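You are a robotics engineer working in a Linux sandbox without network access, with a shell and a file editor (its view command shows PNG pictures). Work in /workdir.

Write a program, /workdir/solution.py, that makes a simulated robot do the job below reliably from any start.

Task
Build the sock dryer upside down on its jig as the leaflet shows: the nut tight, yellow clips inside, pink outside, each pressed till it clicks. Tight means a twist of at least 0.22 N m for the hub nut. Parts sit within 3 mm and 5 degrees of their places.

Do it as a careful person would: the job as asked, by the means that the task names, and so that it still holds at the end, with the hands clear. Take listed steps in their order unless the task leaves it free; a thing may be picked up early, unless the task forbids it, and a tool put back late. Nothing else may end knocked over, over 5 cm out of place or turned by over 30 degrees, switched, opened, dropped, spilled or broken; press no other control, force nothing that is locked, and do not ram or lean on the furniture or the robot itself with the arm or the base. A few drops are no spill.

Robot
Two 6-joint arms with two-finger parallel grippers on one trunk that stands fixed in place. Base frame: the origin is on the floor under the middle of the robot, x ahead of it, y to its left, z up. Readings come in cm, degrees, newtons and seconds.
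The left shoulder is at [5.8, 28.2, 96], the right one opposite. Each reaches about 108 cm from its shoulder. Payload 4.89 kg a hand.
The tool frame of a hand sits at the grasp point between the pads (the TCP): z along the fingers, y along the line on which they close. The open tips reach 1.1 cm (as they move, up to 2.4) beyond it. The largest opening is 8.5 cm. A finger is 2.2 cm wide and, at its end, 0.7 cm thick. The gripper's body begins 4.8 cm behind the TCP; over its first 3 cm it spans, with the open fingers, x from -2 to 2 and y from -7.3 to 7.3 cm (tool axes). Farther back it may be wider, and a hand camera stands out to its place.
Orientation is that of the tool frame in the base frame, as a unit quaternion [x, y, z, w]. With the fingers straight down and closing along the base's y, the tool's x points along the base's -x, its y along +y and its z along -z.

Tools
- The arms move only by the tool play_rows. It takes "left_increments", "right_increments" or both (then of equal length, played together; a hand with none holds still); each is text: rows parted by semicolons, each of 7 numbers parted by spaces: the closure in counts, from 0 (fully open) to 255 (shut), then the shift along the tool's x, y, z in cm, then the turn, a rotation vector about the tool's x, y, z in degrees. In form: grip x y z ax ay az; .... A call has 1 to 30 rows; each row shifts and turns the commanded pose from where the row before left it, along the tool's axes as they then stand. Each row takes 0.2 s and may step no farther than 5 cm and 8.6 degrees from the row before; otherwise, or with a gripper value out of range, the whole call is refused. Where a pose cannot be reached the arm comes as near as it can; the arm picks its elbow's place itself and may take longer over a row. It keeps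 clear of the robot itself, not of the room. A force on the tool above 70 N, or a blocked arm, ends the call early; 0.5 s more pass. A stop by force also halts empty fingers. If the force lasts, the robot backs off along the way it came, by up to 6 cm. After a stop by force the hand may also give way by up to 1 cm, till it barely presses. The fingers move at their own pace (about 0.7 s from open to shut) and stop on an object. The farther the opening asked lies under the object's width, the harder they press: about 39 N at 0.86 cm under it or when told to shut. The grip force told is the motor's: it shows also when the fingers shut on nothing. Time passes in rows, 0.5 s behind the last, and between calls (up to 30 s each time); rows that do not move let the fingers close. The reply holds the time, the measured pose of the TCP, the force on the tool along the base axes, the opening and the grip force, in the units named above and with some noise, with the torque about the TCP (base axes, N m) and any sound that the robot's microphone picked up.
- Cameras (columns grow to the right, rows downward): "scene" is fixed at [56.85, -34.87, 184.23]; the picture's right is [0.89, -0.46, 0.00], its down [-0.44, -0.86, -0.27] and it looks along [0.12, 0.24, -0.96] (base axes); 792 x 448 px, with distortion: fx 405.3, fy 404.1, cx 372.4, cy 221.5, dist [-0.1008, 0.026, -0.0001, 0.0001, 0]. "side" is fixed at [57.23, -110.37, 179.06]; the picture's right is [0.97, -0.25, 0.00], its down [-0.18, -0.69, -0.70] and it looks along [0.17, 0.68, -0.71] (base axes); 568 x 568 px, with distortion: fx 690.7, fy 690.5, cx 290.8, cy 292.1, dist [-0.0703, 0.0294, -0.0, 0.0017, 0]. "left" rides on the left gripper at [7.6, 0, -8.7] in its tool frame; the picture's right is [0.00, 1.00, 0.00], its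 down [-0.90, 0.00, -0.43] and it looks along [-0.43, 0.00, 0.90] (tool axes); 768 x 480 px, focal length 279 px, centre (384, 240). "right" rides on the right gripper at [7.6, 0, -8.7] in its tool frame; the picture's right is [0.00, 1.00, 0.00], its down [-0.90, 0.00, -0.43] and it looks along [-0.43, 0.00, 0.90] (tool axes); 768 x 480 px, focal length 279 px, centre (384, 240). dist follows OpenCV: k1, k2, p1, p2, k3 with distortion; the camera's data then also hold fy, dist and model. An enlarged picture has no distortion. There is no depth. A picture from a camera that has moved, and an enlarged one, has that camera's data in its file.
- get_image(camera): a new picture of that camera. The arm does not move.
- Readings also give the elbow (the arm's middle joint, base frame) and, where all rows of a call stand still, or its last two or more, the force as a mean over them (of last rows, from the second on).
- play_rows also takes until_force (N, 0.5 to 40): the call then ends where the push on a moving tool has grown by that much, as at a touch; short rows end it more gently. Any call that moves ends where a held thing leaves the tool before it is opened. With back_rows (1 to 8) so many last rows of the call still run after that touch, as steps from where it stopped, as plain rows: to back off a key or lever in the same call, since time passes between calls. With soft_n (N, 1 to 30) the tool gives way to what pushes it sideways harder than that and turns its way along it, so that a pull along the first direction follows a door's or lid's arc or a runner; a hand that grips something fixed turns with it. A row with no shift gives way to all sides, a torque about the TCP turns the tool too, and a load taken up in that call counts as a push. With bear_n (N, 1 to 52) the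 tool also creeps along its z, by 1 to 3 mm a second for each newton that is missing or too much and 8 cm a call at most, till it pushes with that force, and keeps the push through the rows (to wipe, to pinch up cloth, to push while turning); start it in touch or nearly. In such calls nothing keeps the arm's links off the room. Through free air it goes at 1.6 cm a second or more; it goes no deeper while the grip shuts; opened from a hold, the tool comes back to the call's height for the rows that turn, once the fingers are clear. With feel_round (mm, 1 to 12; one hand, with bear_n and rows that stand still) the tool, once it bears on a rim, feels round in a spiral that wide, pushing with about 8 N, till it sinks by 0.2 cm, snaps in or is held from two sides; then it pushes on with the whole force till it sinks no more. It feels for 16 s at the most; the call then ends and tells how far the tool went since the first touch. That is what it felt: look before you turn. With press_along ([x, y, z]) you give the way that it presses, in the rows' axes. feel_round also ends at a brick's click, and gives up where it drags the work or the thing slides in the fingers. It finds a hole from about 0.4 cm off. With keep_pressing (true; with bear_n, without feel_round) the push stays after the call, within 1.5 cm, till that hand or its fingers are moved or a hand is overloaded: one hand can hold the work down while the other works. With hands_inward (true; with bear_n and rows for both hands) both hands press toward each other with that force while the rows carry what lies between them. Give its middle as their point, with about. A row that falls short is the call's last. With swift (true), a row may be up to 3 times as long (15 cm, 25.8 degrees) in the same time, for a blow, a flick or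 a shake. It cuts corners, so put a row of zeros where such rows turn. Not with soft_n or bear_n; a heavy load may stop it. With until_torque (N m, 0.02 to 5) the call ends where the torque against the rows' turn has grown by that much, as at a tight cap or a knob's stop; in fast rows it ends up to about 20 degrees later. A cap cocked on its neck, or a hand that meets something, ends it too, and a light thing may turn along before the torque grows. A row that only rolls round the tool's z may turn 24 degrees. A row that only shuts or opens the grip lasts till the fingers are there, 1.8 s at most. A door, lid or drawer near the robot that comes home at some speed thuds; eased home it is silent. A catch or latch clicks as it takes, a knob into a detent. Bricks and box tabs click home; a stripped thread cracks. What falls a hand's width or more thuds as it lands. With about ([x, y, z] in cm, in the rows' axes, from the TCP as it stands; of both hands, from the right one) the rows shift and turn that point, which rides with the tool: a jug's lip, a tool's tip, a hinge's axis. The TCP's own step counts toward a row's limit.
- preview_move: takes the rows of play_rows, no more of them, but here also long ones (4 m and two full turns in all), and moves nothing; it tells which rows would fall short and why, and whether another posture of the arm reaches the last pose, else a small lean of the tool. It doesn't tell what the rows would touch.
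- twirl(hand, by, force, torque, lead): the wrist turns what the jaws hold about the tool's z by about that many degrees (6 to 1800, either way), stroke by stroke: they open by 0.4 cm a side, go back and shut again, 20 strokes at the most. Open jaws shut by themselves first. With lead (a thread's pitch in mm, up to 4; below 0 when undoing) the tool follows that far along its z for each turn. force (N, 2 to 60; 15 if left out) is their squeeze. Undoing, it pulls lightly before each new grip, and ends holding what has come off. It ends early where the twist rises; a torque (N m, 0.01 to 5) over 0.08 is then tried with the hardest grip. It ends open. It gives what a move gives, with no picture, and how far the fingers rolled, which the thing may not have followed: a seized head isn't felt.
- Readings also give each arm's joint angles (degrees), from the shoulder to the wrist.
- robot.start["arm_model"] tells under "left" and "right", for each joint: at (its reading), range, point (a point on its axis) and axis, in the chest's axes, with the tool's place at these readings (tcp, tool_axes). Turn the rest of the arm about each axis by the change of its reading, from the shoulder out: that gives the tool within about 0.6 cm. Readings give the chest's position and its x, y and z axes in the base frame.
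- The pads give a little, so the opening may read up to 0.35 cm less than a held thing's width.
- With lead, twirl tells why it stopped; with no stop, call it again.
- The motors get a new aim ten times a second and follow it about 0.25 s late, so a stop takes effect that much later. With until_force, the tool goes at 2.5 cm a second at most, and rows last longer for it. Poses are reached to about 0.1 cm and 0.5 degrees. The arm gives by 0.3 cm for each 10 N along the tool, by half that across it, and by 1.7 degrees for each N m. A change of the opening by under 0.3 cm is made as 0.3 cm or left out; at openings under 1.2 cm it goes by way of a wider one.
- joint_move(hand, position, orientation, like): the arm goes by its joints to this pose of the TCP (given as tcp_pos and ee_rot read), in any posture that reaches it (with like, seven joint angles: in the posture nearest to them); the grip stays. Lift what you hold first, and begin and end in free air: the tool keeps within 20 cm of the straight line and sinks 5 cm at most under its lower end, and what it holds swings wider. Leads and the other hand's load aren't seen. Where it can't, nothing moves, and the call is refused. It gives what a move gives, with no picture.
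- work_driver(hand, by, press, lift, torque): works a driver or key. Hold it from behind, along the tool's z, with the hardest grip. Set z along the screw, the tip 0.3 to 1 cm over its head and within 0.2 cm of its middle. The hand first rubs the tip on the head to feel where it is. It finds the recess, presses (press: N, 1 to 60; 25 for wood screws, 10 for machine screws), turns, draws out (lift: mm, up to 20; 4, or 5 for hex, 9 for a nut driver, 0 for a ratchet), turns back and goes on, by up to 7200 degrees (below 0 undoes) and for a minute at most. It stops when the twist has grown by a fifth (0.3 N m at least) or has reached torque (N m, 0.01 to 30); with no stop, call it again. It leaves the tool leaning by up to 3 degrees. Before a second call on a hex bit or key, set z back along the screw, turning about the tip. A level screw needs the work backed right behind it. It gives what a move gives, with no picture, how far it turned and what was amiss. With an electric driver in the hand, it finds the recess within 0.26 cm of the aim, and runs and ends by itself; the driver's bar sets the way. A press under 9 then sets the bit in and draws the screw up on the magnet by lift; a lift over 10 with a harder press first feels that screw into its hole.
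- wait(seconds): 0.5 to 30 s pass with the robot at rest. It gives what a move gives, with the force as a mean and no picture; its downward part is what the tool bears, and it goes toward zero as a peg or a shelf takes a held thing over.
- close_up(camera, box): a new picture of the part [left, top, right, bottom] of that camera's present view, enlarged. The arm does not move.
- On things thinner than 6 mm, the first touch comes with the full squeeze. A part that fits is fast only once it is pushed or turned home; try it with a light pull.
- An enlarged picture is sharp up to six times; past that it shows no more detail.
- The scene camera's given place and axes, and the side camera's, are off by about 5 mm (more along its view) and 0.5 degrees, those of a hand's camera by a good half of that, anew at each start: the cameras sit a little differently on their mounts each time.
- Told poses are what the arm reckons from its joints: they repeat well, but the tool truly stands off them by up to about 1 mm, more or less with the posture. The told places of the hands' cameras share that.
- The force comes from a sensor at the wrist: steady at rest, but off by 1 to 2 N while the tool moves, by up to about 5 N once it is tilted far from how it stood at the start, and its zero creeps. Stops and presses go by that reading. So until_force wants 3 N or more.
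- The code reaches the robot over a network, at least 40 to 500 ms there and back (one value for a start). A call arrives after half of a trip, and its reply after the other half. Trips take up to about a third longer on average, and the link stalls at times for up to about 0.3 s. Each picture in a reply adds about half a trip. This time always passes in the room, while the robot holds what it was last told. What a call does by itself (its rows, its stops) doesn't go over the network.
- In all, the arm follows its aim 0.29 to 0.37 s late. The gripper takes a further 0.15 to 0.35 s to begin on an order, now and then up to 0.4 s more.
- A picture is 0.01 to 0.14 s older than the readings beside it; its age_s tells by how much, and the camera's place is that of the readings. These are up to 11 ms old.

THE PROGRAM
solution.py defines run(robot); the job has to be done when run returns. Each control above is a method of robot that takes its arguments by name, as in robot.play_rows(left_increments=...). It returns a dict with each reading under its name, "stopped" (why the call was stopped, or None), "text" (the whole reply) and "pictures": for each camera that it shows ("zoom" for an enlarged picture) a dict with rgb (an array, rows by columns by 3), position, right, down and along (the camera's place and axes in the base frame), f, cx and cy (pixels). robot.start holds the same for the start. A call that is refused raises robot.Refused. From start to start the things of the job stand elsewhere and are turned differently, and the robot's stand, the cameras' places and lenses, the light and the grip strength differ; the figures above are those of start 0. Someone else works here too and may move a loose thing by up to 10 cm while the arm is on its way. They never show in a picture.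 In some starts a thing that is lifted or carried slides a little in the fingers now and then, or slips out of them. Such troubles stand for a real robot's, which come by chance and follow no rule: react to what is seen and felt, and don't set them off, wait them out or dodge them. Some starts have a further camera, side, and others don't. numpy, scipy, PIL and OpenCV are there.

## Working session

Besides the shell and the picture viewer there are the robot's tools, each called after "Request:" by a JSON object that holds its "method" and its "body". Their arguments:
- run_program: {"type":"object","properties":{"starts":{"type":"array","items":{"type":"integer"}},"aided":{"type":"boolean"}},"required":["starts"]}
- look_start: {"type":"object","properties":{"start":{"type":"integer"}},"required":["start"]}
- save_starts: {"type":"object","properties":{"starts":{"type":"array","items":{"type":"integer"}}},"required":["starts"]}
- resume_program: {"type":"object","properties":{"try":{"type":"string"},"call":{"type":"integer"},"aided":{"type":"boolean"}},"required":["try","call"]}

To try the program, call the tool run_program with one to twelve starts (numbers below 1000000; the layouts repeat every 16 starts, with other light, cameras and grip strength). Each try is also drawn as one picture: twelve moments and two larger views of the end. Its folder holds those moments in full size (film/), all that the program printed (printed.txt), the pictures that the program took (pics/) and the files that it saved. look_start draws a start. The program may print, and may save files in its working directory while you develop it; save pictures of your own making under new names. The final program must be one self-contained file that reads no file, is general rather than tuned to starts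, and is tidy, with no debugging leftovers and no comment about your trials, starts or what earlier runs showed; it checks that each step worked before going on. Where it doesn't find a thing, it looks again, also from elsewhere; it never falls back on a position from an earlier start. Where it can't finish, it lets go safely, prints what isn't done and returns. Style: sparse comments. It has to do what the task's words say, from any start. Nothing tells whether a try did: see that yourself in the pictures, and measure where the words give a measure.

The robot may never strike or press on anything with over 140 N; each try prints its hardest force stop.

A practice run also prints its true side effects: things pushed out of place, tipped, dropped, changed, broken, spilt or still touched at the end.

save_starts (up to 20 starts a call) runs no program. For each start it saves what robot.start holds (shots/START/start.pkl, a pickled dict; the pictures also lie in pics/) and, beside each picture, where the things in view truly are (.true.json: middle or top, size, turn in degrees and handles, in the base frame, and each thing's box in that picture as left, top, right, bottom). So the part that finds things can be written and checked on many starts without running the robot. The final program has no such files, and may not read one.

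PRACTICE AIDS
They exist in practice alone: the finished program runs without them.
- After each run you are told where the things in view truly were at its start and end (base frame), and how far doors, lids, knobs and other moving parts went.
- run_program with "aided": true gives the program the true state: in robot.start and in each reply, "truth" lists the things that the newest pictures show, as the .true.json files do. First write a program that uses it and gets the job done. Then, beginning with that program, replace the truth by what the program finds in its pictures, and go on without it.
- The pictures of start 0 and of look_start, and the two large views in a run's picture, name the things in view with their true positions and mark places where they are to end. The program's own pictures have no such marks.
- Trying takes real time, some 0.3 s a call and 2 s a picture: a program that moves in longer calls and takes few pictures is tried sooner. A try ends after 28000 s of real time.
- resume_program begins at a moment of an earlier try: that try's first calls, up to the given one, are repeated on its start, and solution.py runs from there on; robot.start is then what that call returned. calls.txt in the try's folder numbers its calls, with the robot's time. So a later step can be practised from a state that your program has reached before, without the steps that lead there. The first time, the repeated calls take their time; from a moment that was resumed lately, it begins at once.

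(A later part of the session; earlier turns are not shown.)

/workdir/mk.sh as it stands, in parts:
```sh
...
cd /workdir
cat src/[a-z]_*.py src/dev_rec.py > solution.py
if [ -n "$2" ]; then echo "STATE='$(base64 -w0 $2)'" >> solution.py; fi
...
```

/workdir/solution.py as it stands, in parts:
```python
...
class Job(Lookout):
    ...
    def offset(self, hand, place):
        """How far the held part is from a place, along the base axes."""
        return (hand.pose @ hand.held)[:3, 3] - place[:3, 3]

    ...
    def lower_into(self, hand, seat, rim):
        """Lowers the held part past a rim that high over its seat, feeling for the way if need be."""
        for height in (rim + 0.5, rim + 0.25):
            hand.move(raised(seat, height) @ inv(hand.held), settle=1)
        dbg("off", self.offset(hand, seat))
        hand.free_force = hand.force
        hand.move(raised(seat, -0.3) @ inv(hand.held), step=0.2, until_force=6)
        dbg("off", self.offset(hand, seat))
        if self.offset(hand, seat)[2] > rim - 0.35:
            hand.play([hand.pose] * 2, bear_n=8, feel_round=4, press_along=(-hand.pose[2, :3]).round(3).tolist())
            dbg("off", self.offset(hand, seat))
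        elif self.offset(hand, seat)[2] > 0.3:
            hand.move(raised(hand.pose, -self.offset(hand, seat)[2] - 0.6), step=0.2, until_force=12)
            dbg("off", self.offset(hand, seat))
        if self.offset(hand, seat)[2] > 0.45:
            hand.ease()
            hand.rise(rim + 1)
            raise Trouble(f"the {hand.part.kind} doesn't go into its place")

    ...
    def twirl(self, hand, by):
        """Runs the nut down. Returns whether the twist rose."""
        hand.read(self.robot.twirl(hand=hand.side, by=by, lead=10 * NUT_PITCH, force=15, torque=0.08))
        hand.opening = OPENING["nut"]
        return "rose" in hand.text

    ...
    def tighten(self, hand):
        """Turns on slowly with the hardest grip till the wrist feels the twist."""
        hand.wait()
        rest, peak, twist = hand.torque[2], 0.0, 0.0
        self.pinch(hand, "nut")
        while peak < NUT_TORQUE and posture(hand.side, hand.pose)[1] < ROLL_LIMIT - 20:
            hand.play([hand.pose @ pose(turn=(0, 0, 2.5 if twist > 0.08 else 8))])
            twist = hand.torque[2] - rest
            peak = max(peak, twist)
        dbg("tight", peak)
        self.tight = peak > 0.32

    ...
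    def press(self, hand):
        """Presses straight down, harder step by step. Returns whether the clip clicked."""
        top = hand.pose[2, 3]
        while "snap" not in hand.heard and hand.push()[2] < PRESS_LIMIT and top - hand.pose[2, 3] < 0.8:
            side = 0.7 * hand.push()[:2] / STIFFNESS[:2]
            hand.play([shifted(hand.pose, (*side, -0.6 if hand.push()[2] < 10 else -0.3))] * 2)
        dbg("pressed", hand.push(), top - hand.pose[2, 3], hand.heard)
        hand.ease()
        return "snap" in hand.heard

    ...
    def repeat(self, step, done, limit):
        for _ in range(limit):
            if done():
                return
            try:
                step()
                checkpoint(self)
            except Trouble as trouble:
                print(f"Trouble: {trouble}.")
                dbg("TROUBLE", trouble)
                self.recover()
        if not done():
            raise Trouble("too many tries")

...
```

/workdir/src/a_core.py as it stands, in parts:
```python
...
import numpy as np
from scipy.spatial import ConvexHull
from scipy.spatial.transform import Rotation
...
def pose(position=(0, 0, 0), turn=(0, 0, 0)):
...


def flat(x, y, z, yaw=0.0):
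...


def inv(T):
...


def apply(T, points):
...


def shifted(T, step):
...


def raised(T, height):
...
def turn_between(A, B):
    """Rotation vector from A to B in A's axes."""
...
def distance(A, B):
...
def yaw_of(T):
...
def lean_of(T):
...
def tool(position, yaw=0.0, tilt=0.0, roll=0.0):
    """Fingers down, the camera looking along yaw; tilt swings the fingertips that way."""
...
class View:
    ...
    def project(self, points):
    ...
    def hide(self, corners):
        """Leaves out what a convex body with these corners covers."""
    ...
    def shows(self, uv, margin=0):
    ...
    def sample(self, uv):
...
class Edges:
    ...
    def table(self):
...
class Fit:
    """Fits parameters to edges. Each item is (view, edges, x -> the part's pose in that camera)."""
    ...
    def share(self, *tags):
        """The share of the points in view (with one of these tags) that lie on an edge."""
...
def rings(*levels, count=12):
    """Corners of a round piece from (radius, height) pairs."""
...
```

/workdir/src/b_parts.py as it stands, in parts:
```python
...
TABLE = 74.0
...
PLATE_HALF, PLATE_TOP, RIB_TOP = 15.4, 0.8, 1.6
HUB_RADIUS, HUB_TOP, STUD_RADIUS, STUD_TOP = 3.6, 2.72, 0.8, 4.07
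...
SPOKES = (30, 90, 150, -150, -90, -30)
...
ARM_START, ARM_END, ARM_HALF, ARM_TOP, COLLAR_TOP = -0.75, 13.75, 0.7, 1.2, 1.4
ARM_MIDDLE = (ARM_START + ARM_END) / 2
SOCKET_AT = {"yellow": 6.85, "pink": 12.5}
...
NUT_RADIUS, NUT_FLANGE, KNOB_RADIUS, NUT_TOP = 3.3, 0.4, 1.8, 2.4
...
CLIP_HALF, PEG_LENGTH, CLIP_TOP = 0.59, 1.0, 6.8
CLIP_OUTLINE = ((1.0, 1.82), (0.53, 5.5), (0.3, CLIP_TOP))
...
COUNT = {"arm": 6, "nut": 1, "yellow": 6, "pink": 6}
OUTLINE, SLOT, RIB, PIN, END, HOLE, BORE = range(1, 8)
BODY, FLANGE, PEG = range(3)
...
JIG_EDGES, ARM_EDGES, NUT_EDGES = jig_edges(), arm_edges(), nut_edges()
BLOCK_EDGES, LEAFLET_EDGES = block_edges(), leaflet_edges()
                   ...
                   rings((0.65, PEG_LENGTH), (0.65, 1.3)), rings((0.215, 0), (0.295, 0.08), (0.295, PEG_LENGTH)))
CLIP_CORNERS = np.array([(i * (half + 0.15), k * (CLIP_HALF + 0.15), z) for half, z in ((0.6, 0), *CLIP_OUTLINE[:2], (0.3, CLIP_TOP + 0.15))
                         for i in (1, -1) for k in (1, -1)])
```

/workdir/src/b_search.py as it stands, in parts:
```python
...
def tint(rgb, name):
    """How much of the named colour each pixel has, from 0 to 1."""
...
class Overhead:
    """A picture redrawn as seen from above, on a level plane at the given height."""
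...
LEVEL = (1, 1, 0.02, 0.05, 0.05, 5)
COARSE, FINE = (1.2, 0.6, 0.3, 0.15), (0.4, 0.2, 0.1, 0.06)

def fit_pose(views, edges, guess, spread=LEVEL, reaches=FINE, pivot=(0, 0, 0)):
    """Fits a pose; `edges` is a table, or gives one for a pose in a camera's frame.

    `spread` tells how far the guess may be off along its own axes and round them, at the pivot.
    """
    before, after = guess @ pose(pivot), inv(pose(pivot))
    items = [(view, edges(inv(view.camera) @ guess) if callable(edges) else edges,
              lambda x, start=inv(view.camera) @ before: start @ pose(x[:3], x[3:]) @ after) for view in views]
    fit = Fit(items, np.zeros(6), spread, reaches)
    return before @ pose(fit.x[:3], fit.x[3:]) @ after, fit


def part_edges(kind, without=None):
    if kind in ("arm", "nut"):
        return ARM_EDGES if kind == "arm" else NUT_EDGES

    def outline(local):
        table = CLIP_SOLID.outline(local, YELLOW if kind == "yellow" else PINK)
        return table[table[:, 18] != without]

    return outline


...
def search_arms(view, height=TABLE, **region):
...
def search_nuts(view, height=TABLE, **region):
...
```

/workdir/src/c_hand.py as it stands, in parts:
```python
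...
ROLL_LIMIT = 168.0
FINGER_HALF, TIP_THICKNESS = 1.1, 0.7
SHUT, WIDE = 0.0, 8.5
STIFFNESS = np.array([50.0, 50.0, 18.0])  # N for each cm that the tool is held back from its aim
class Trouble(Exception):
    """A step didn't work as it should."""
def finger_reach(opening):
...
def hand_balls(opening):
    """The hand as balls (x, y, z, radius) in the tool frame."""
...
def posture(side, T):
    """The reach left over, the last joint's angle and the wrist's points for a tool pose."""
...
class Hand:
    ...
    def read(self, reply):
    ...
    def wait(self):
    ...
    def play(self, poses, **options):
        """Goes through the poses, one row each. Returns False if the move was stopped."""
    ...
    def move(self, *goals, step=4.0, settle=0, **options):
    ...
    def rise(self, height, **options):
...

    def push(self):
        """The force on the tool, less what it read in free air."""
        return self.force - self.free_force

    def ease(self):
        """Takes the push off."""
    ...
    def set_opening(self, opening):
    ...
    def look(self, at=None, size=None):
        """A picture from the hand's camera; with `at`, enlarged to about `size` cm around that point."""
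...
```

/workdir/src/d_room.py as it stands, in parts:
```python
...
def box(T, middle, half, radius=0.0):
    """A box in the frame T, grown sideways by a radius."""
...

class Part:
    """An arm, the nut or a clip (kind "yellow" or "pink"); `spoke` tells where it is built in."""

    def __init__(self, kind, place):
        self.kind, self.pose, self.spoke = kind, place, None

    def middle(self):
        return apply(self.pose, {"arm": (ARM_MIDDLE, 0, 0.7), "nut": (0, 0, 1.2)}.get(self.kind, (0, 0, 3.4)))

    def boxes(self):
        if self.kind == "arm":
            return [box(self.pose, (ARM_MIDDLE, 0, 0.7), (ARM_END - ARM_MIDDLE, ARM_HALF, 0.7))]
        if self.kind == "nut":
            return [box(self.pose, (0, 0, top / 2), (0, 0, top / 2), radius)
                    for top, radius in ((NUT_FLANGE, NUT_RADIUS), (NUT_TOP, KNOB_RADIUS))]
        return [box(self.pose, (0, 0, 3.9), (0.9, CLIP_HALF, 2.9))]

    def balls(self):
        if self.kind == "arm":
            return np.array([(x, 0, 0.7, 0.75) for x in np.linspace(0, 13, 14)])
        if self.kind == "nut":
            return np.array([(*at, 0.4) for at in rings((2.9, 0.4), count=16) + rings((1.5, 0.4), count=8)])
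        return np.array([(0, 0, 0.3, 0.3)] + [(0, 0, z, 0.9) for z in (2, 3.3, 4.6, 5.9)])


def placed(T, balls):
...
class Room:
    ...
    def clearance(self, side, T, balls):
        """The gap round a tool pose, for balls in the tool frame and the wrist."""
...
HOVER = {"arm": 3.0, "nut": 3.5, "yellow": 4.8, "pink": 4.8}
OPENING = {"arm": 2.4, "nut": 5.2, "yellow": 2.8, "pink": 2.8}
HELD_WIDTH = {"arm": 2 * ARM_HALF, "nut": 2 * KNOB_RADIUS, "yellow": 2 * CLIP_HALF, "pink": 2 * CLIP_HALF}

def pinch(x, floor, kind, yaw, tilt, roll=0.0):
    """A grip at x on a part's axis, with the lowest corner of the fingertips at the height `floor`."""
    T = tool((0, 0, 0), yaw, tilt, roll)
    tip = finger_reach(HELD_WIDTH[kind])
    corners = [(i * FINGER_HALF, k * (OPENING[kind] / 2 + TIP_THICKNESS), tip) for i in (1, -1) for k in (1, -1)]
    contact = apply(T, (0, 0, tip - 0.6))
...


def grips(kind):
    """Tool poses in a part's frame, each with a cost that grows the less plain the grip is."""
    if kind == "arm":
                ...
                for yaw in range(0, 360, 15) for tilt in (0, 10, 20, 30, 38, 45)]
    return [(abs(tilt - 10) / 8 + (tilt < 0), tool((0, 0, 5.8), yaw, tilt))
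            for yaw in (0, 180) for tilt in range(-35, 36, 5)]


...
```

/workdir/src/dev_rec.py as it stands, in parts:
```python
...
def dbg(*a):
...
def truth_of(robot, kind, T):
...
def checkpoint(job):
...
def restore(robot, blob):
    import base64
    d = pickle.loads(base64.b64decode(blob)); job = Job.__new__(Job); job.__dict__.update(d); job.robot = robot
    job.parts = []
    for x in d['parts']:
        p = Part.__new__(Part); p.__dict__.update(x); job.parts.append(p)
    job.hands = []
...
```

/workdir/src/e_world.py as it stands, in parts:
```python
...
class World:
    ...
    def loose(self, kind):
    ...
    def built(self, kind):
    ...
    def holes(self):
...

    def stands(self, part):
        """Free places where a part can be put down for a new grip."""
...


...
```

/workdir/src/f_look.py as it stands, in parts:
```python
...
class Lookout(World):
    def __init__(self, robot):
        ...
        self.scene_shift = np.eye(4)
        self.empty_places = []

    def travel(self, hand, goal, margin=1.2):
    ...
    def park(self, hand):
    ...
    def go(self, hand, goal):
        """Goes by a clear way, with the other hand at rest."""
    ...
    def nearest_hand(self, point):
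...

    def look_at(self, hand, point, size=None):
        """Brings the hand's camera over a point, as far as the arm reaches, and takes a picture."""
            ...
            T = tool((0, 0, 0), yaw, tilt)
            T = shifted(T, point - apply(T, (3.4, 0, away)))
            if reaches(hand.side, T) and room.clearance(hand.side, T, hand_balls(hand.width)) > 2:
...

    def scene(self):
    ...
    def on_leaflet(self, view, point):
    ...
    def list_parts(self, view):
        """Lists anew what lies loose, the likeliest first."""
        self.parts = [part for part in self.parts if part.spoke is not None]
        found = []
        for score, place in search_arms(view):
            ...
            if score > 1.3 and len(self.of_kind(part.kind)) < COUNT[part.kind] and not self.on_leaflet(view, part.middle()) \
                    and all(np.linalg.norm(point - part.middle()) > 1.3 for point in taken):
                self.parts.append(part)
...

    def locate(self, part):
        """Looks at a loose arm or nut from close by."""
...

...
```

View /workdir/v/a.png

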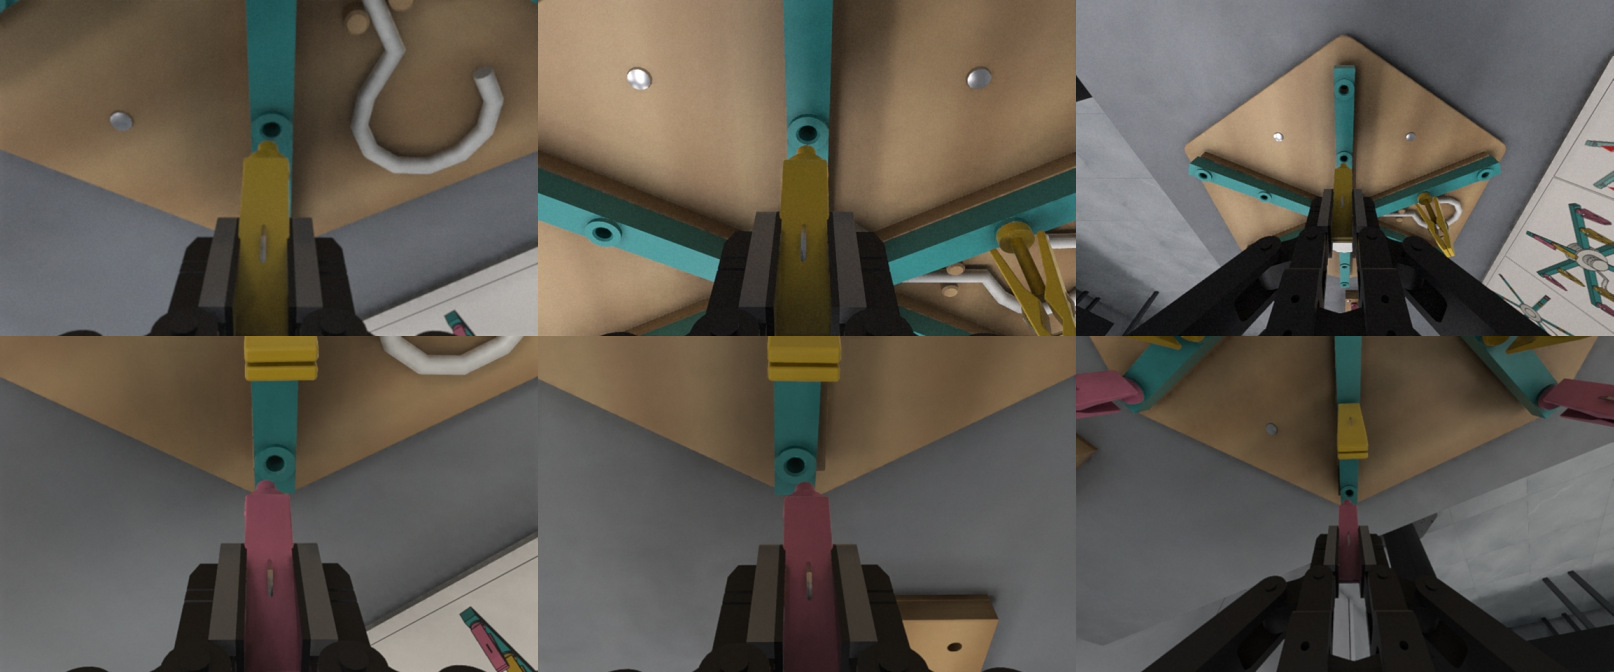

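```bash
cd /workdir && grep -h "^locate arm" runs/017_start*/log.txt | cut -c1-200 | head -12; python3 - <<'F'
def sub(path,a,b):
    s=open(path).read(); assert s.count(a)==1,(path,a,s.count(a)); open(path,'w').write(s.replace(a,b))
def cut(path,a,b,new):
    s=open(path).read(); i=s.index(a); j=s.index(b,i) if b else len(s); open(path,'w').write(s[:i]+new+s[j:])
sub('src/a_core.py','from scipy.spatial import ConvexHull','from scipy import ndimage\nfrom scipy.spatial import ConvexHull')
p='src/b_parts.py'
cut(p,'CLIP_CORNERS =',None,'')
p='src/b_search.py'
cut(p,'def fit_pose(','def part_edges','''def fit_pose(views, edges, guess, spread=LEVEL, reaches=FINE, frame=None):
    """Fits a pose; `edges` is a table, or gives one for a pose in a camera's frame.

    `spread` tells how far the guess may be off along and round the axes of `frame`, or else its own.
    """
    frame = guess if frame is None else frame
    inner = inv(frame) @ guess
    items = [(view, edges(inv(view.camera) @ guess) if callable(edges) else edges,
              lambda x, outer=inv(view.camera) @ frame: outer @ pose(x[:3], x[3:]) @ inner) for view in views]
    fit = Fit(items, np.zeros(6), spread, reaches)
    return frame @ pose(fit.x[:3], fit.x[3:]) @ inner, fit


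def best_fit(views, kind, guesses, spread, frame_of):
    """Fits a part from each of some rough guesses, twice over, and gives the best pose with its fit."""
    fits = []
    for guess in guesses:
        for reaches in (COARSE, FINE):
            guess, fit = fit_pose(views, part_edges(kind), guess, spread, reaches, frame_of(guess))
        fits.append((guess, fit))
    return max(fits, key=lambda entry: entry[1].share(), default=(None, None))


''')
s=open(p).read()
s+='''

def search_spots(view, kind):
    """Points over the table where something may be such a part, however it lies."""
    if kind == "nut":
        return [place[:3, 3] for _, place in search_nuts(view)[:8]]
    plan = Overhead(view, TABLE + 1.5)
    mask = ndimage.binary_opening((tint(plan.rgb, COLOUR[kind]) > 0.5) & plan.seen, np.ones((2, 2)))
    labels, count = ndimage.label(ndimage.binary_closing(mask, iterations=2))
    patches = sorted((plan.points[labels == k + 1] for k in range(count)), key=len, reverse=True)
    return [patch.mean(0) for patch in patches if 1.5 < len(patch) * plan.CELL ** 2 < 45]


def carve(views, kind, near):
    """The middle and the direction of the lump that has the part's colour in all views."""
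    axes = [near[0] + np.arange(-12, 12, 0.3), near[1] + np.arange(-12, 12, 0.3), TABLE + np.arange(0, 9, 0.3)]
    points = np.stack(np.meshgrid(*axes, indexing="ij"), -1)
    seen, coloured = 0, 0
    for view in views:
        uv = view.project(points)
        seen += view.shows(uv).astype(int)
        coloured += view.shows(uv) & (tint(view.sample(uv), COLOUR[kind]) > 0.4)
    filled = (seen >= 2) & (coloured == seen)
    labels, count = ndimage.label(ndimage.binary_dilation(filled, iterations=2))
    lump = max((points[filled & (labels == k + 1)] for k in range(count)), key=len, default=[])
    if len(lump) < 40:
        return None, None
    middle = lump.mean(0)
    direction = np.linalg.svd(lump - middle, full_matrices=False)[2][0]
    return middle + direction * np.mean(np.percentile((lump - middle) @ direction, (1, 99))), direction


def rough_poses(views, kind, near):
    if kind == "nut":
        return [place for height in (0, 1.4, 2.8)
                for _, place in search_nuts(views[0], TABLE + height, middle=near, half=(8, 8))[:2]]
    middle, direction = carve(views, kind, near)
    if middle is None:
        return []
    poses = []
    for along in (direction, -direction):
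        yaw, slope = np.degrees([np.arctan2(along[1], along[0]), np.arcsin(along[2])])
        lying = flat(*middle, yaw) @ pose(turn=(0, -slope, 0))
        if kind == "arm":
            poses += [lying @ pose(turn=(roll, 0, 0)) @ flat(-ARM_MIDDLE, 0, -0.6) for roll in (0, 30, -30)]
        else:
            poses += [lying @ pose(turn=(0, 90, 0)) @ flat(0, 0, -CLIP_TOP / 2, roll) for roll in (0, 45, 90, 135)]
    return poses
'''
open(p,'w').write(s)
sub('src/b_parts.py','OUTLINE, SLOT,','COLOUR = {"arm": "teal", "yellow": "yellow", "pink": "pink"}\nOUTLINE, SLOT,')

p='src/d_room.py'
sub(p,'''        self.kind, self.pose, self.spoke = kind, place, None
''','''        self.kind, self.pose, self.spoke, self.fallen = kind, place, None, False
''')
sub(p,'''    def boxes(self):''','''    def corners(self, margin):
        if self.kind == "arm":
            corners = [(x, y, z) for x in (ARM_START, ARM_END) for y in (-ARM_HALF, ARM_HALF) for z in (0, COLLAR_TOP)]
        elif self.kind == "nut":
            corners = rings((NUT_RADIUS, 0), (NUT_RADIUS, NUT_FLANGE), (KNOB_RADIUS, NUT_TOP))
        else:
            corners = [(i * half, k * CLIP_HALF, z) for half, z in ((0.4, 0), *CLIP_OUTLINE) for i in (1, -1) for k in (1, -1)]
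        return (np.array(corners)[:, None] + margin * np.vstack([np.eye(3), -np.eye(3)])).reshape(-1, 3)

    def resting(self):
        """How the part would best be laid on the table, its middle over the origin."""
        if self.kind in SOCKET_AT:
            return flat(-CLIP_TOP / 2, 0, 0) @ max(LYING, key=lambda T: T[2, :3] @ self.pose[2, :3])
        return flat(-ARM_MIDDLE * (self.kind == "arm"), 0, 0)

    def boxes(self):''')
sub(p,'''class Part:
''','''# A clip lying along x on a level top: on one of its flat faces, or on one of its levers.
LYING = [flat(0, 0, height) @ pose(turn=(0, pitch, 0)) @ flat(0, 0, 0, roll)
         for height, pitch, rolls in ((CLIP_HALF, 90, (90, -90)), (1.22, 97.3, (0, 180))) for roll in rolls]


class Part:
''')
sub(p,'''        return [box(self.pose, (0, 0, 3.9), (0.9, CLIP_HALF, 2.9))]''','''        return [box(self.pose, (0, 0, 3.9), (0.9, CLIP_HALF, 2.9))]''')
sub(p,'''for z in (2, 3.3, 4.6, 5.9)])''','''for z in (2, 3.3, 4.6, 5.9)])''')
cut(p,'''    return [(abs(tilt - 10) / 8''',None,'''    standing = [(abs(tilt - 10) / 8 + (tilt < 0), tool((0, 0, 5.8), yaw, tilt)) for yaw in (0, 180) for tilt in range(-35, 36, 5)]
    return standing + [(5 + extra + abs(tilt) / 30 + abs(roll) / 5, inv(T) @ pinch(x, 0.3, kind, yaw, tilt, roll))
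                       for T in LYING for x, extra in ((4.0, 0), (2.8, 1), (5.8, 1.5)) for yaw in (0, 180)
                       for tilt in (0, 15, -15, 30, -30, 42, 50, 57) for roll in (0, 12, -12)]


def firm(kind, grip):
    """Whether a grip will do for turning the nut or pressing a clip home."""
    if kind in SOCKET_AT:
        return abs(grip[1, 1]) > 0.99 and grip[2, 2] < -0.77 and grip[2, 3] > 5
    return kind == "arm" or grip[2, 2] < -0.995


GRIPS = {kind: sorted(grips(kind), key=lambda entry: entry[0]) for kind in OPENING}
''')

p='src/e_world.py'
cut(p,'    def stands(self, part):',None,'''    def free_holes(self, part):
        """Holes and sockets in which a clip can stand for a new grip."""
        places = [hole @ flat(0, 0, 0, yaw) for hole in self.holes() for yaw in range(0, 360, 45 if part.fallen else 180)]
        if not part.fallen:
            places += [seat for spoke in self.built("arm") for seat in self.seats(part.kind, self.jig, spoke)]
        room = self.room(without=part)
        return [place for place in places if room.gap(placed(place, part.balls()[1:]) + (0, 0, 0.8, 0)) > 0.5]

    def free_table(self, part, resting):
        """Places on the table where a part can be put down with room round it."""
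        room, found = self.room(without=part), []
        for x in np.arange(-14, 8, 3.5):
            for y in np.arange(-49, 50, 3.5):
                for yaw in range(0, 360, 90):
                    place = self.jig @ flat(x, y, 0, yaw) @ resting
                    balls = placed(place, part.balls())
                    if apply(inv(self.jig), balls[:, :3])[:, 0].min() > -18 and room.gap(balls + (0, 0, 2.1, 2.0)) > 0.4:
                        found.append(place)
        return found


def awkwardness(room, side, T, kind):
    """The cost of gripping or letting go at a tool pose; endless where that can't be done."""
    if T[2, 2] > -0.45 or not reaches(side, T) or not reaches(side, raised(T, HOVER[kind]), 0.3):
        return np.inf
    if apply(T, fingertips(kind))[:, 2].min() < TABLE + 0.05:
        return np.inf
    gap = room.clearance(side, T, hand_balls(OPENING[kind]))
    return np.inf if gap < 0.15 else 6 * max(0.0, 0.7 - gap) + max(0.0, 1.5 - gap) / 2


def goal_costs(room, side, kind, grip, goals):
    """What each of the goals (pairs of a pose and a spoke, or None for a stand) costs with a grip."""
    for place, spoke in goals:
        yield awkwardness(room, side, place @ grip, kind) if spoke is None or firm(kind, grip) else np.inf


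def best_goal(room, side, part, grip, goals):
    costs = [cost + distance(place @ grip, part.pose @ grip) / 15
             for cost, (place, _) in zip(goal_costs(room, side, part.kind, grip, goals), goals)]
    return (min(costs), goals[int(np.argmin(costs))]) if goals else (np.inf, None)


def best_grip(room, side, part, goals, limit=np.inf):
    """The cost, the grip and the goal for moving a part in one go."""
    best = (limit, None, None)
    for cost, grip in GRIPS[part.kind]:
        if cost >= best[0] or cost >= 5 and part.kind in SOCKET_AT and not part.fallen:
            break
        cost += awkwardness(room, side, part.pose @ grip, part.kind)
        if cost < best[0]:
            more, goal = best_goal(room, side, part, grip, goals)
            if cost + more < best[0]:
                best = (cost + more, grip, goal)
    return best


def stepping_stones(room, part, places, goals):
    """Those of the places from which one of the hands can take a part on to one of the goals."""
    usable = [(side, grip) for side in ("left", "right") for cost, grip in GRIPS[part.kind]
              if (cost <= 3 or part.kind in SOCKET_AT) and any(more < 4.5 for more in goal_costs(room, side, part.kind, grip, goals))]
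    found = []
    for place in sorted(places, key=lambda place: distance(place, part.pose)):
        if len(found) < 40 and any(awkwardness(room, side, place @ grip, part.kind) < 4.5 for side, grip in usable):
            found.append((place, None))
    return found
''')
p='src/d_room.py'
cut(p,'def pinch(x,','def grips(kind)','''def fingertips(kind):
    tip = finger_reach(HELD_WIDTH[kind])
    return [(i * FINGER_HALF, k * (OPENING[kind] / 2 + TIP_THICKNESS), tip) for i in (1, -1) for k in (1, -1)]


def pinch(x, floor, kind, yaw, tilt, roll=0.0):
    """A grip at x on a part's axis, with the lowest corner of the fingertips at the height `floor`."""
    T = tool((0, 0, 0), yaw, tilt, roll)
    contact = apply(T, (0, 0, finger_reach(HELD_WIDTH[kind]) - 0.6))
    return shifted(T, (x - contact[0], -contact[1], floor - apply(T, fingertips(kind))[:, 2].min()))


''')

p='src/f_look.py'
sub(p,'def look_at(self, hand, point, size=None):','def look_at(self, hand, point, size=None, aside=(3.4, 0)):')
sub(p,'apply(T, (3.4, 0, away))','apply(T, (*aside, away))')
sub(p,'''        """Lists anew what lies loose, the likeliest first."""
        self.parts = [part for part in self.parts if part.spoke is not None]
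''','''        """Adds what lies loose and isn't listed, the likeliest first."""
''')
sub(p,'''np.linalg.norm(point - part.middle()) > 1.3 for''','''np.linalg.norm((point - part.middle())[:2]) > 1.5 for''')
cut(p,'    def locate(self, part):',None,'''    def hide_parts(self, view, kinds, but=None, margin=0.2):
        for part in self.parts:
            place = next((hand.pose @ hand.held for hand in self.hands if hand.part is part), part.pose)
            corners = apply(place, part.corners(margin))
            if part.kind in kinds and part is not but and apply(inv(view.camera), corners)[:, 2].min() > 2:
                view.hide(corners)
        return view

    def lose(self, part):
        self.parts.remove(part)
        self.last_seen[part.kind] = part.middle()
        return Trouble(f"the {NAME[part.kind]} isn't where it was")

    def locate(self, part):
        """Looks at a loose arm or nut from close by."""
        view = self.look_at(self.nearest_hand(part.middle()), part.middle(), 24)
        region = dict(middle=part.middle(), half=(14, 14))
        if part.kind == "arm":
            guesses = [place @ flat(ARM_MIDDLE, 0, 0, turn) @ flat(-ARM_MIDDLE, 0, 0)
                       for _, place in search_arms(view, **region) for turn in (0, 180)]
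        else:
            guesses = [place for _, place in search_nuts(view, **region)]
        fits = [fit_pose([view], part_edges(part.kind), place, reaches=COARSE[1:] + (0.08,)) for place in guesses
                if np.linalg.norm(Part(part.kind, place).middle() - part.middle()) < 2.5]
        place, fit = max(fits, key=lambda entry: entry[1].share(), default=(None, None))
        dbg("locate", part.kind, [(p[:2, 3], round(yaw_of(p)), [round(f.share(t), 2) for t in (OUTLINE, END, HOLE, BORE)]) for p, f in fits])
        if not fit or fit.share() < 0.5:
            self.empty_places.append(part.middle())
            raise self.lose(part)
        part.pose = place

    def inspect(self, kind, spot):
        """Looks from three sides for a part that may lie anyhow."""
        hand = self.nearest_hand(spot)
        views = [self.hide_parts(self.look_at(hand, spot, 20, aside), {kind, *SOCKET_AT}) for aside in ((9, 0), (2, 8), (2, -8))]
        place, fit = best_fit(views, kind, rough_poses(views, kind, spot), (1, 1, 1, 15, 15, 15),
                              lambda guess: pose(Part(kind, guess).middle()))
        dbg("inspect", kind, spot, fit and (place[:3], fit.share(), len(fit.good), truth_of(self.robot, kind, place)))
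        if fit and fit.share() > 0.5:
            self.parts.append(Part(kind, place))
            self.parts[-1].pose, self.parts[-1].fallen = place, True
            return True
        return False

    def find_again(self, kind):
        """Looks for a missing part where it was last, then in the scene picture, then all over the table."""
        last = self.last_seen.pop(kind, None)
        places = [] if last is None else [np.array([*last[:2], TABLE])]
        tried = []
        for place in places + [None] + [apply(self.jig, (x, y, 0)) for y in (0, 28, -28, 50, -50) for x in (-10, 12)]:
            view = self.scene() if place is None else self.look_at(self.nearest_hand(place), place)
            spots = search_spots(self.hide_parts(view, {kind}, margin=0.7), kind)
            spots = [spot for spot in spots if not self.on_leaflet(view, spot) and spot[0] < self.jig[0, 3] + 32]
            dbg("spots", kind, place, spots)
            for spot in spots[:3]:
                if all(np.linalg.norm(spot - other) > 3 for other in tried):
                    tried.append(spot)
                    if self.inspect(kind, spot):
                        return
        raise Trouble(f"no {NAME[kind]} in sight")

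    def measure(self, hand, part, reaches=FINE):
        """Makes sure of a resting part from where the hand is."""
        view = hand.look(part.middle(), 14 if part.kind == "arm" else 9)
        if part.fallen:
            self.hide_parts(view, {part.kind, *SOCKET_AT}, but=part)
        standing = part.kind in SOCKET_AT and not part.fallen
        place, fit = fit_pose([view], part_edges(part.kind, PEG if standing else None), part.pose,
                              (0.3, 0.3, 0.02, 1, 1, 2) if standing else LEVEL, reaches, pose(part.middle()))
        dbg("measure", part.kind, fit.x, fit.share(), len(fit.good), truth_of(self.robot, part.kind, place))
        if fit.share() < 0.42:
            raise self.lose(part)
        part.pose = place

    def measure_held(self, hand, views):
        """Finds how the part sits in the fingers."""
        part, place = hand.part, hand.pose @ hand.held
        contact = hand.pose @ pose((0, 0, finger_reach(hand.width) - 0.6))
        frame = contact if part.kind in SOCKET_AT else pose(contact[:3, 3], place[:3, :3])
        spread = {"arm": (0.4, 0.06, 0.1, 1.5, 3, 0.7), "nut": (0.3, 0.3, 0.05, 1, 1, 0.05)}.get(part.kind, (0.1, 0.06, 0.08, 0.4, 2, 0.5))
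        place, fit = fit_pose(views, part_edges(part.kind), place, spread, frame=frame)
        dbg("held", part.kind, fit.x, fit.share(), len(fit.good), truth_of(self.robot, part.kind, place))
        if fit.share() < 0.4:
            raise Trouble(f"the {NAME[part.kind]} isn't in the hand as it should be")
        hand.held = inv(hand.pose) @ place

    def measure_jig(self, hand, views):
        edges = JIG_EDGES if len(self.built("arm")) < 6 else JIG_EDGES[JIG_EDGES[:, 18] == OUTLINE]
        jig, fit = fit_pose(views, edges, hand.jig, (0.2, 0.2, 0.02, 0.05, 0.05, 0.3))
        dbg("jig", fit.x, [round(fit.share(t), 2) for t in (OUTLINE, RIB, SLOT, PIN)])
        return jig

    def measure_hole(self, hand, views, place):
        """Finds a socket by its arm, or a hole by its block."""
        bases = [(np.linalg.norm(arm.middle() - place[:3, 3]), arm.pose, arm) for arm in self.built("arm").values()]
        _, base, arm = min(bases + [(distance(block, place), block, None) for block in self.blocks], key=lambda entry: entry[0])
        edges, spread = (ARM_EDGES, (0.12, 0.12, 0.02, 0.05, 0.05, 2)) if arm else (BLOCK_EDGES, LEVEL)
        guess = hand.jig @ inv(self.jig) @ base
        found, fit = fit_pose(views, edges, guess, spread, (0.8,) + FINE)
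        dbg("base", fit.x, [round(fit.share(t), 2) for t in (OUTLINE, END, BORE)], len(fit.good))
        if fit.share() < 0.3:
            return place
        if arm:
            arm.pose = self.jig @ inv(hand.jig) @ found
        return found @ inv(guess) @ place
''')
sub(p,'        self.empty_places = []\n','        self.empty_places, self.last_seen = [], {}\n')
sub('src/b_parts.py','COLOUR = {','NAME = {"arm": "arm", "nut": "hub nut", "yellow": "yellow clip", "pink": "pink clip"}\nCOLOUR = {')
F
cat > src/g_job.py <<'F'


# ---------------------------------------------------------------- the job

NUT_TORQUE, NUT_PITCH = 0.42, 0.2
PRESS_LIMIT = 52.0
OFF_LINE = 0.14


class Job(Lookout):
    def __init__(self, robot):
        super().__init__(robot)
        self.tight, self.straight = False, set()

    # ---- picking up and putting down

    def choose(self, parts, goals_for):
        options = []
        for part in parts:
            for hand in self.hands:
                cost, grip, goal = best_grip(self.room(part), hand.side, part, goals_for(hand))
                options.append((cost + 1.5 * (distance(hand.pose, hand.rest) < 1), part, hand, grip, goal))
        return min(options, key=lambda option: option[0])

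    def plan(self, parts, spokes):
        """The part, hand, grip and goal for the plainest move into place, or else to a stand on the way there."""
        part, kind = parts[0], parts[0].kind

        def seats(hand):
            return [(seat, spoke) for spoke in spokes for seat in self.seats(kind, hand.jig, spoke)]

        cost, *choice = self.choose(parts, seats)
        goals = seats(self.hands[0])
        for in_holes in ([True, False] if kind in SOCKET_AT else [False, False]):
            if cost == np.inf:
                places = self.free_holes(part) if in_holes else self.free_table(part, part.resting())
                goals = stepping_stones(self.room(part), part, places, goals)
                cost, *choice = self.choose(parts, lambda hand: goals)
        dbg("plan", kind, cost, choice[1].side, choice[2] is not None and (choice[2][:3, 3], choice[2][:3, 0], choice[2][:3, 2], choice[3][0][:3, 3], choice[3][1]))
        if cost == np.inf:
            raise Trouble(f"no grip for the {NAME[kind]}")
        return choice

    def next_move(self, kind, spokes):
        """Plans for a part that has fallen, if it can be had, or else for the others."""
        if not self.loose(kind):
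            self.find_again(kind)
        others = [part for part in self.loose(kind) if not part.fallen]
        for part in self.loose(kind):
            try:
                if part.fallen:
                    return self.plan([part], spokes)
            except Trouble:
                if not others:
                    raise
        if kind not in SOCKET_AT:
            others = [min(others, key=lambda part: (part.middle()[1] > 0, part.middle()[0]))]
            self.locate(others[0])
        return self.plan(others, spokes)

    def hover(self, hand, part, grip):
        hand.opening = OPENING[part.kind]
        self.go(hand, raised(part.pose @ grip, HOVER[part.kind]))
        self.measure(hand, part, (0.8,) + FINE)

    def reach_down(self, hand, T, kind):
        hand.move(raised(T, HOVER[kind] - 0.5))
        hand.move(T, until_force=5)
        if distance(hand.pose, T) > 0.35:
            raise Trouble(f"the fingers met something by the {NAME[kind]}")

    def pinch(self, hand, kind):
        hand.set_opening(SHUT)
        if not -0.4 < hand.width - HELD_WIDTH[kind] < 0.9:
            raise Trouble(f"the fingers missed the {NAME[kind]}")

    def pick(self, hand, part, grip):
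        self.hover(hand, part, grip)
        self.reach_down(hand, part.pose @ grip, part.kind)
        self.measure(hand, part)
        self.pinch(hand, part.kind)
        hand.part, hand.held = part, inv(hand.pose) @ part.pose
        contact = apply(inv(hand.held), (0, 0, finger_reach(hand.width) - 0.6))
        hand.held[1, 3] -= apply(hand.held, contact * (part.kind == "arm", 0, 1))[1]
        if not hand.rise(1.5, step=0.75):
            raise Trouble(f"the {NAME[part.kind]} didn't come up")
        if part.kind not in SOCKET_AT:
            self.measure_held(hand, [hand.look(apply(hand.pose @ hand.held, (3, 0, 0) if part.kind == "arm" else (0, 0, 2)), 12)])

    def let_go(self, hand, kind):
        hand.part = None
        hand.set_opening(OPENING[kind])
        hand.rise(HOVER[kind], step=1.5, settle=1)

    def offset(self, hand, place):
        """How far the held part is from a place, along the base axes."""
        if hand.is_empty():
            raise Trouble(f"the {NAME[hand.part.kind]} slipped out")
        return (hand.pose @ hand.held)[:3, 3] - place[:3, 3]

    def put_down(self, hand, place):
        part = hand.part
        self.go(hand, raised(place, 2) @ inv(hand.held))
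        hand.move(raised(place, -0.2) @ inv(hand.held), until_force=4)
        part.pose, part.fallen = place, part.kind in SOCKET_AT
        self.let_go(hand, part.kind)

    def lower_into(self, hand, seat, rim, force):
        """Lowers the held part past a rim that high over its seat, feeling for the way if need be."""
        for height in (rim + 0.5, rim + 0.25):
            hand.move(raised(seat, height) @ inv(hand.held), settle=1)
        dbg("off", self.offset(hand, seat))
        hand.free_force, hand.heard = hand.force, ""
        hand.move(raised(seat, -0.3) @ inv(hand.held), step=0.2, until_force=6)
        dbg("off", self.offset(hand, seat))
        for _ in range(2):
            if 0.3 < self.offset(hand, seat)[2] < rim + 0.1 - 0.5 * (force < 10):
                hand.move(raised(hand.pose, -self.offset(hand, seat)[2] - 0.8), step=0.2, until_force=force)
                dbg("off", self.offset(hand, seat))
        if self.offset(hand, seat)[2] > rim - 0.35:
            hand.ease()
            hand.play([hand.pose] * 2, bear_n=8, feel_round=4, press_along=(-hand.pose[2, :3]).round(3).tolist())
            dbg("off", self.offset(hand, seat))
        if self.offset(hand, seat)[2] > 0.45:
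            hand.ease()
            hand.rise(rim + 1)
            raise Trouble(f"the {NAME[hand.part.kind]} doesn't go into its place")

    # ---- arms

    def add_arm(self):
        part, hand, grip, (place, spoke) = self.next_move("arm", [spoke for spoke in SPOKES if spoke not in self.built("arm")])
        self.pick(hand, part, grip)
        if spoke is None:
            return self.put_down(hand, place)
        self.go(hand, raised(place, 2.6) @ inv(hand.held))
        views = [hand.look(), hand.look(apply(place, (0.5, 0, 1.5)), 8)]
        self.measure_held(hand, views)
        jig = self.measure_jig(hand, views)
        seat = self.seats("arm", jig, spoke)[0]
        self.lower_into(hand, seat, HUB_TOP - RIB_TOP, 6)
        part.pose, part.fallen = seat, False
        self.let_go(hand, "arm")
        self.measure(hand, part, (0.8,) + FINE)
        dbg("seated", (inv(seat) @ part.pose)[:3, 3], turn_between(seat, part.pose))
        if distance(part.pose, seat) > 0.25:
            raise self.lose(part)
        part.pose, part.spoke = self.jig @ inv(jig) @ part.pose, spoke

    # ---- the nut

    def add_nut(self):
        part, hand, grip, (place, spoke) = self.next_move("nut", [0])
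        self.pick(hand, part, grip)
        if spoke is None:
            return self.put_down(hand, place)
        self.go(hand, raised(place, 2.8) @ inv(hand.held))
        self.measure_held(hand, [hand.look(apply(place, (0, 0, 2)), 10)])
        for height in (1.9, 1.6):
            hand.move(raised(place, height) @ inv(hand.held), settle=1)
        hand.move(raised(place, 0.6) @ inv(hand.held), step=0.2, until_force=4)
        dbg("off", self.offset(hand, place))
        part.pose, hand.part = hand.pose @ hand.held, None
        self.twirl(hand, 400)
        part.spoke, part.fallen = 0, False
        self.let_go(hand, "nut")

    def twirl(self, hand, by):
        """Runs the nut down. Returns whether the twist rose."""
        hand.read(self.robot.twirl(hand=hand.side, by=by, lead=10 * NUT_PITCH, force=15, torque=0.08))
        hand.opening = OPENING["nut"]
        return "rose" in hand.text

    def turn_nut(self):
        part = self.built("nut")[0]
        hand = min(self.hands, key=lambda hand: distance(hand.pose, part.pose))
        seat = self.seats("nut", hand.jig, 0)[0]
        grip = min((grip for cost, grip in GRIPS["nut"] if cost == 0), key=lambda grip: abs(posture(hand.side, seat @ grip)[1] + 40))
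        hand.opening = OPENING["nut"]
        self.go(hand, raised(seat @ grip, HOVER["nut"]))
        place, fit = fit_pose([hand.look(apply(seat, (0, 0, 1)), 10)], NUT_EDGES, raised(seat, part.pose[2, 3] - seat[2, 3]),
                              (0.06, 0.06, 1, 1, 1, 0.05), (0.8,) + FINE)
        dbg("nut", fit.x, fit.share(), place[:3, 3] - seat[:3, 3], truth_of(self.robot, "nut", place))
        part.pose, height = place, max(0.0, place[2, 3] - seat[2, 3])
        self.reach_down(hand, raised(seat @ grip, height), "nut")
        if height > 0.12 and not self.twirl(hand, 720):
            part.pose = raised(seat, max(0.0, height - 2 * NUT_PITCH))
        else:
            hand.move(seat @ grip, until_force=5)
            self.tighten(hand)
            part.pose = seat
        self.let_go(hand, "nut")

    def tighten(self, hand):
        """Turns on slowly with the hardest grip till the wrist feels the twist."""
        hand.wait()
        rest, peak, twist = hand.torque[2], 0.0, 0.0
        self.pinch(hand, "nut")
        while peak < NUT_TORQUE and posture(hand.side, hand.pose)[1] < ROLL_LIMIT - 20:
            hand.play([hand.pose @ pose(turn=(0, 0, 2.5 if twist > 0.08 else 8))])
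            twist = hand.torque[2] - rest
            peak = max(peak, twist)
        dbg("tight", peak)
        self.tight = peak > 0.32

    # ---- clips

    def add_clip(self, kind):
        spoke = max((spoke for spoke in SPOKES if spoke not in self.built(kind)),
                    key=lambda spoke: self.seats(kind, self.jig, spoke)[0][0, 3])
        part, hand, grip, (place, spoke) = self.next_move(kind, [spoke])
        self.pick(hand, part, grip)
        if lean_of(place) > 45:
            return self.put_down(hand, place)
        self.go(hand, raised(place, 2) @ inv(hand.held))
        views = [hand.look(), hand.look(apply(place, (0, 0, 4.5)), 12)]
        self.measure_held(hand, [self.hide_parts(view, {kind}, but=part) for view in views][1:])
        place = self.measure_hole(hand, [self.hide_parts(view, SOCKET_AT) for view in views], place)
        self.lower_into(hand, place, PEG_LENGTH, 10)
        clicked = spoke is not None and self.press(hand)
        part.pose, part.fallen = place, False
        self.let_go(hand, kind)
        self.measure(hand, part)
        if clicked:
            part.spoke = spoke
        elif spoke is not None:
            raise Trouble(f"the {NAME[kind]} doesn't click")

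    def press(self, hand):
        """Presses straight down, harder step by step. Returns whether the clip clicked."""
        top = hand.pose[2, 3]
        while "snap" not in hand.heard and hand.push()[2] < PRESS_LIMIT and top - hand.pose[2, 3] < 0.8:
            side = 0.7 * hand.push()[:2] / STIFFNESS[:2]
            hand.play([shifted(hand.pose, (*side, -0.6 if hand.push()[2] < 10 else -0.3))] * 2)
        dbg("pressed", hand.push(), top - hand.pose[2, 3], hand.heard)
        hand.ease()
        return "snap" in hand.heard

    def straighten(self):
        """Checks that the next arm lies along its rib, and brings it there by its pink clip."""
        spoke = next(spoke for spoke in SPOKES if spoke not in self.straight)
        clip, aim = self.built("pink")[spoke], 0.0
        _, _, hand, grip, _ = self.choose([clip], lambda hand: [(clip.pose, spoke)])
        if grip is None:
            raise Trouble("no grip for a built clip")
        self.hover(hand, clip, grip)
        for attempt in range(4):
            rib = self.measure_jig(hand, [self.hide_parts(hand.look(), SOCKET_AT)]) @ flat(0, 0, 0, spoke)
            miss = apply(inv(rib), clip.middle())[1]
            dbg("miss", spoke, miss)
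            if abs(miss) < OFF_LINE * (1 + attempt / 4):
                self.straight.add(spoke)
                return
            self.reach_down(hand, clip.pose @ grip, "pink")
            self.pinch(hand, "pink")
            aim = np.clip(aim - 0.6 * miss * (attempt > 0), -0.3, 0.3)
            clip.pose = shifted(clip.pose, (aim - miss) * rib[:3, 1])
            hand.move(clip.pose @ grip, step=0.15, settle=2, until_force=10)
            self.let_go(hand, "pink")
            self.measure(hand, clip)
        raise Trouble("an arm doesn't stay straight")

    # ---- the whole job

    def recover(self):
        """Frees the hands, and brings the list of loose parts up to date."""
        for hand in self.hands:
            hand.wait()
            if hand.part and not hand.is_empty():
                self.lay_down(hand)
            if hand.part:
                hand.part.pose, part, hand.part = hand.pose @ hand.held, hand.part, None
                self.lose(part)
                checkpoint(self)
                hand.opening = OPENING[part.kind]
                self.find_again(part.kind)
            elif hand.pose[2, 3] < TABLE + 9:
                hand.set_opening(max(hand.width + 0.8, 2.4) if hand.opening == SHUT else hand.opening)
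                hand.rise(4)
        self.list_parts(self.scene())

    def lay_down(self, hand):
        """Lowers what the hand holds onto a free place, however it sits in the fingers."""
        part = hand.part
        part.pose = hand.pose @ hand.held
        places = self.free_table(part, np.eye(4) if lean_of(part.pose) < 45 and part.kind in SOCKET_AT else part.resting())
        _, goal = best_goal(self.room(part), hand.side, part, inv(hand.held), [(place, None) for place in places])
        self.go(hand, raised(goal[0], 4) @ inv(hand.held))
        hand.move(raised(goal[0], -1.5) @ inv(hand.held), until_force=4)
        hand.set_opening(OPENING[part.kind])
        hand.held = inv(raised(hand.pose, HOVER[part.kind])) @ hand.pose @ hand.held
        hand.rise(HOVER[part.kind], step=1.5)

    def repeat(self, step, done, limit):
        troubled = False
        for _ in range(limit):
            if done():
                return
            try:
                if troubled:
                    self.recover()
                troubled = False
                step()
                checkpoint(self)
            except Trouble as trouble:
                print(f"Trouble: {trouble}.")
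                dbg("TROUBLE", trouble)
                troubled = True
        if not done():
            raise Trouble("too many tries")

    def build(self):
        self.repeat(self.add_arm, lambda: len(self.built("arm")) == 6, 16)
        self.repeat(self.add_nut, lambda: self.built("nut"), 6)
        self.repeat(self.turn_nut, lambda: self.tight, 8)
        for kind in SOCKET_AT:
            self.repeat(lambda: self.add_clip(kind), lambda: len(self.built(kind)) == 6, 16)
        self.repeat(self.straighten, lambda: len(self.straight) == 6, 10)
        for hand in self.hands:
            self.park(hand)
F
python3 - <<'F'
def sub(path,a,b):
    s=open(path).read(); assert s.count(a)==1,(path,a,s.count(a)); open(path,'w').write(s.replace(a,b))
sub('src/c_hand.py','''    def push(self):''','''    def is_empty(self):
        return self.width < 0.5

    def push(self):''')
sub('src/f_look.py','self.parts[-1].pose, self.parts[-1].fallen = place, True','self.parts[-1].fallen = True')
sub('src/dev_rec.py',"p.__dict__.update(x); job","p.fallen = False; p.__dict__.update(x); job")
sub('src/dev_rec.py',"job = Job.__new__(Job); job.__dict__.update(d)","job = Job.__new__(Job); job.last_seen = {}; job.straight = set(); job.__dict__.update(d)")
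F
ls runs/017_start0/*.pkl | tr '\n' ' '
cat > t2.py <<'F'
def main(robot):
    job=restore(robot,STATE)
    for h in job.hands: h.read(robot.start)
    h=job.hands[0];p=job.loose('yellow')[0];h.part=p;h.held=inv(tool((0,0,5.8)));h.opening=0
    job.recover()
    job.build()
F
./mk.sh t2.py $(ls -t runs/017_start0/state_3*.pkl | sort | tail -1)
```

```text
locate arm [(array([ 68.715, -34.504]), 112, [0.83, 1.0, 0.0, 0.17]), (array([ 63.895, -22.423]), -68, [0.83, 1.0, 0.6, 0.75])]
locate arm [(array([ 62.957, -55.711]), 25, [0.85, 1.0, 0.1, 0.03]), (array([ 74.774, -50.277]), -155, [0.85, 1.0, 0.65, 0.88])]
locate arm [(array([ 73.871, -43.094]), 82, [0.81, 1.0, 0.05, 0.07]), (array([ 75.72 , -30.219]), -98, [0.8, 1.0, 0.85, 0.95])]
locate arm [(array([61.967,  3.858]), 31, [0.77, 1.0, 1.0, 0.6]), (array([73.121, 10.54 ]), -149, [0.77, 1.0, 0.05, 0.07])]
locate arm [(array([71.351, 14.96 ]), 101, [0.82, 1.0, 1.0, 0.57]), (array([68.906, 27.735]), -79, [0.81, 1.0, 0.2, 0.12])]
locate arm [(array([75.384, 15.865]), 91, [0.82, 1.0, 0.05, 0.12]), (array([75.133, 28.861]), -89, [0.81, 1.0, 1.0, 0.9])]
locate arm [(array([ 65.566, -46.284]), 13, [0.99, 1.0, 1.0, 0.62]), (array([ 78.254, -43.445]), -167, [0.99, 1.0, 0.0, 0.0])]
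locate arm [(array([ 73.816, -33.728]), 5, [1.0, 1.0, 1.0, 0.57]), (array([ 86.775, -32.68 ]), -175, [1.0, 1.0, 0.0, 0.07])]
locate arm [(array([100.712, -55.115]), 69, [0.93, 1.0, 1.0, 0.7]), (array([105.336, -42.955]), -111, [0.94, 1.0, 0.0, 0.2])]
locate arm [(array([78.941, 20.269]), 88, [0.78, 1.0, 0.05, 0.1]), (array([79.44 , 33.254]), -92, [0.78, 1.0, 1.0, 0.95])]
locate arm [(array([92.104,  4.953]), 165, [0.87, 0.83, 1.0, 0.62]), (array([79.539,  8.305]), -15, [0.85, 0.8, 0.05, 0.05])]
locate arm [(array([101.023,  15.196]), 17, [0.94, 1.0, 1.0, 0.78]), (array([113.447,  19.015]), -163, [0.94, 1.0, 0.0, 0.17])]
runs/017_start0/log.pkl runs/017_start0/state_118.pkl runs/017_start0/state_137.pkl runs/017_start0/state_151.pkl runs/017_start0/state_169.pkl runs/017_start0/state_176.pkl runs/017_start0/state_183.pkl runs/017_start0/state_194.pkl runs/017_start0/state_20.pkl runs/017_start0/state_247.pkl runs/017_start0/state_267.pkl runs/017_start0/state_287.pkl runs/017_start0/state_310.pkl runs/017_start0/state_332.pkl runs/017_start0/state_40.pkl runs/017_start0/state_59.pkl runs/017_start0/state_78.pkl runs/017_start0/state_99.pkl 
```

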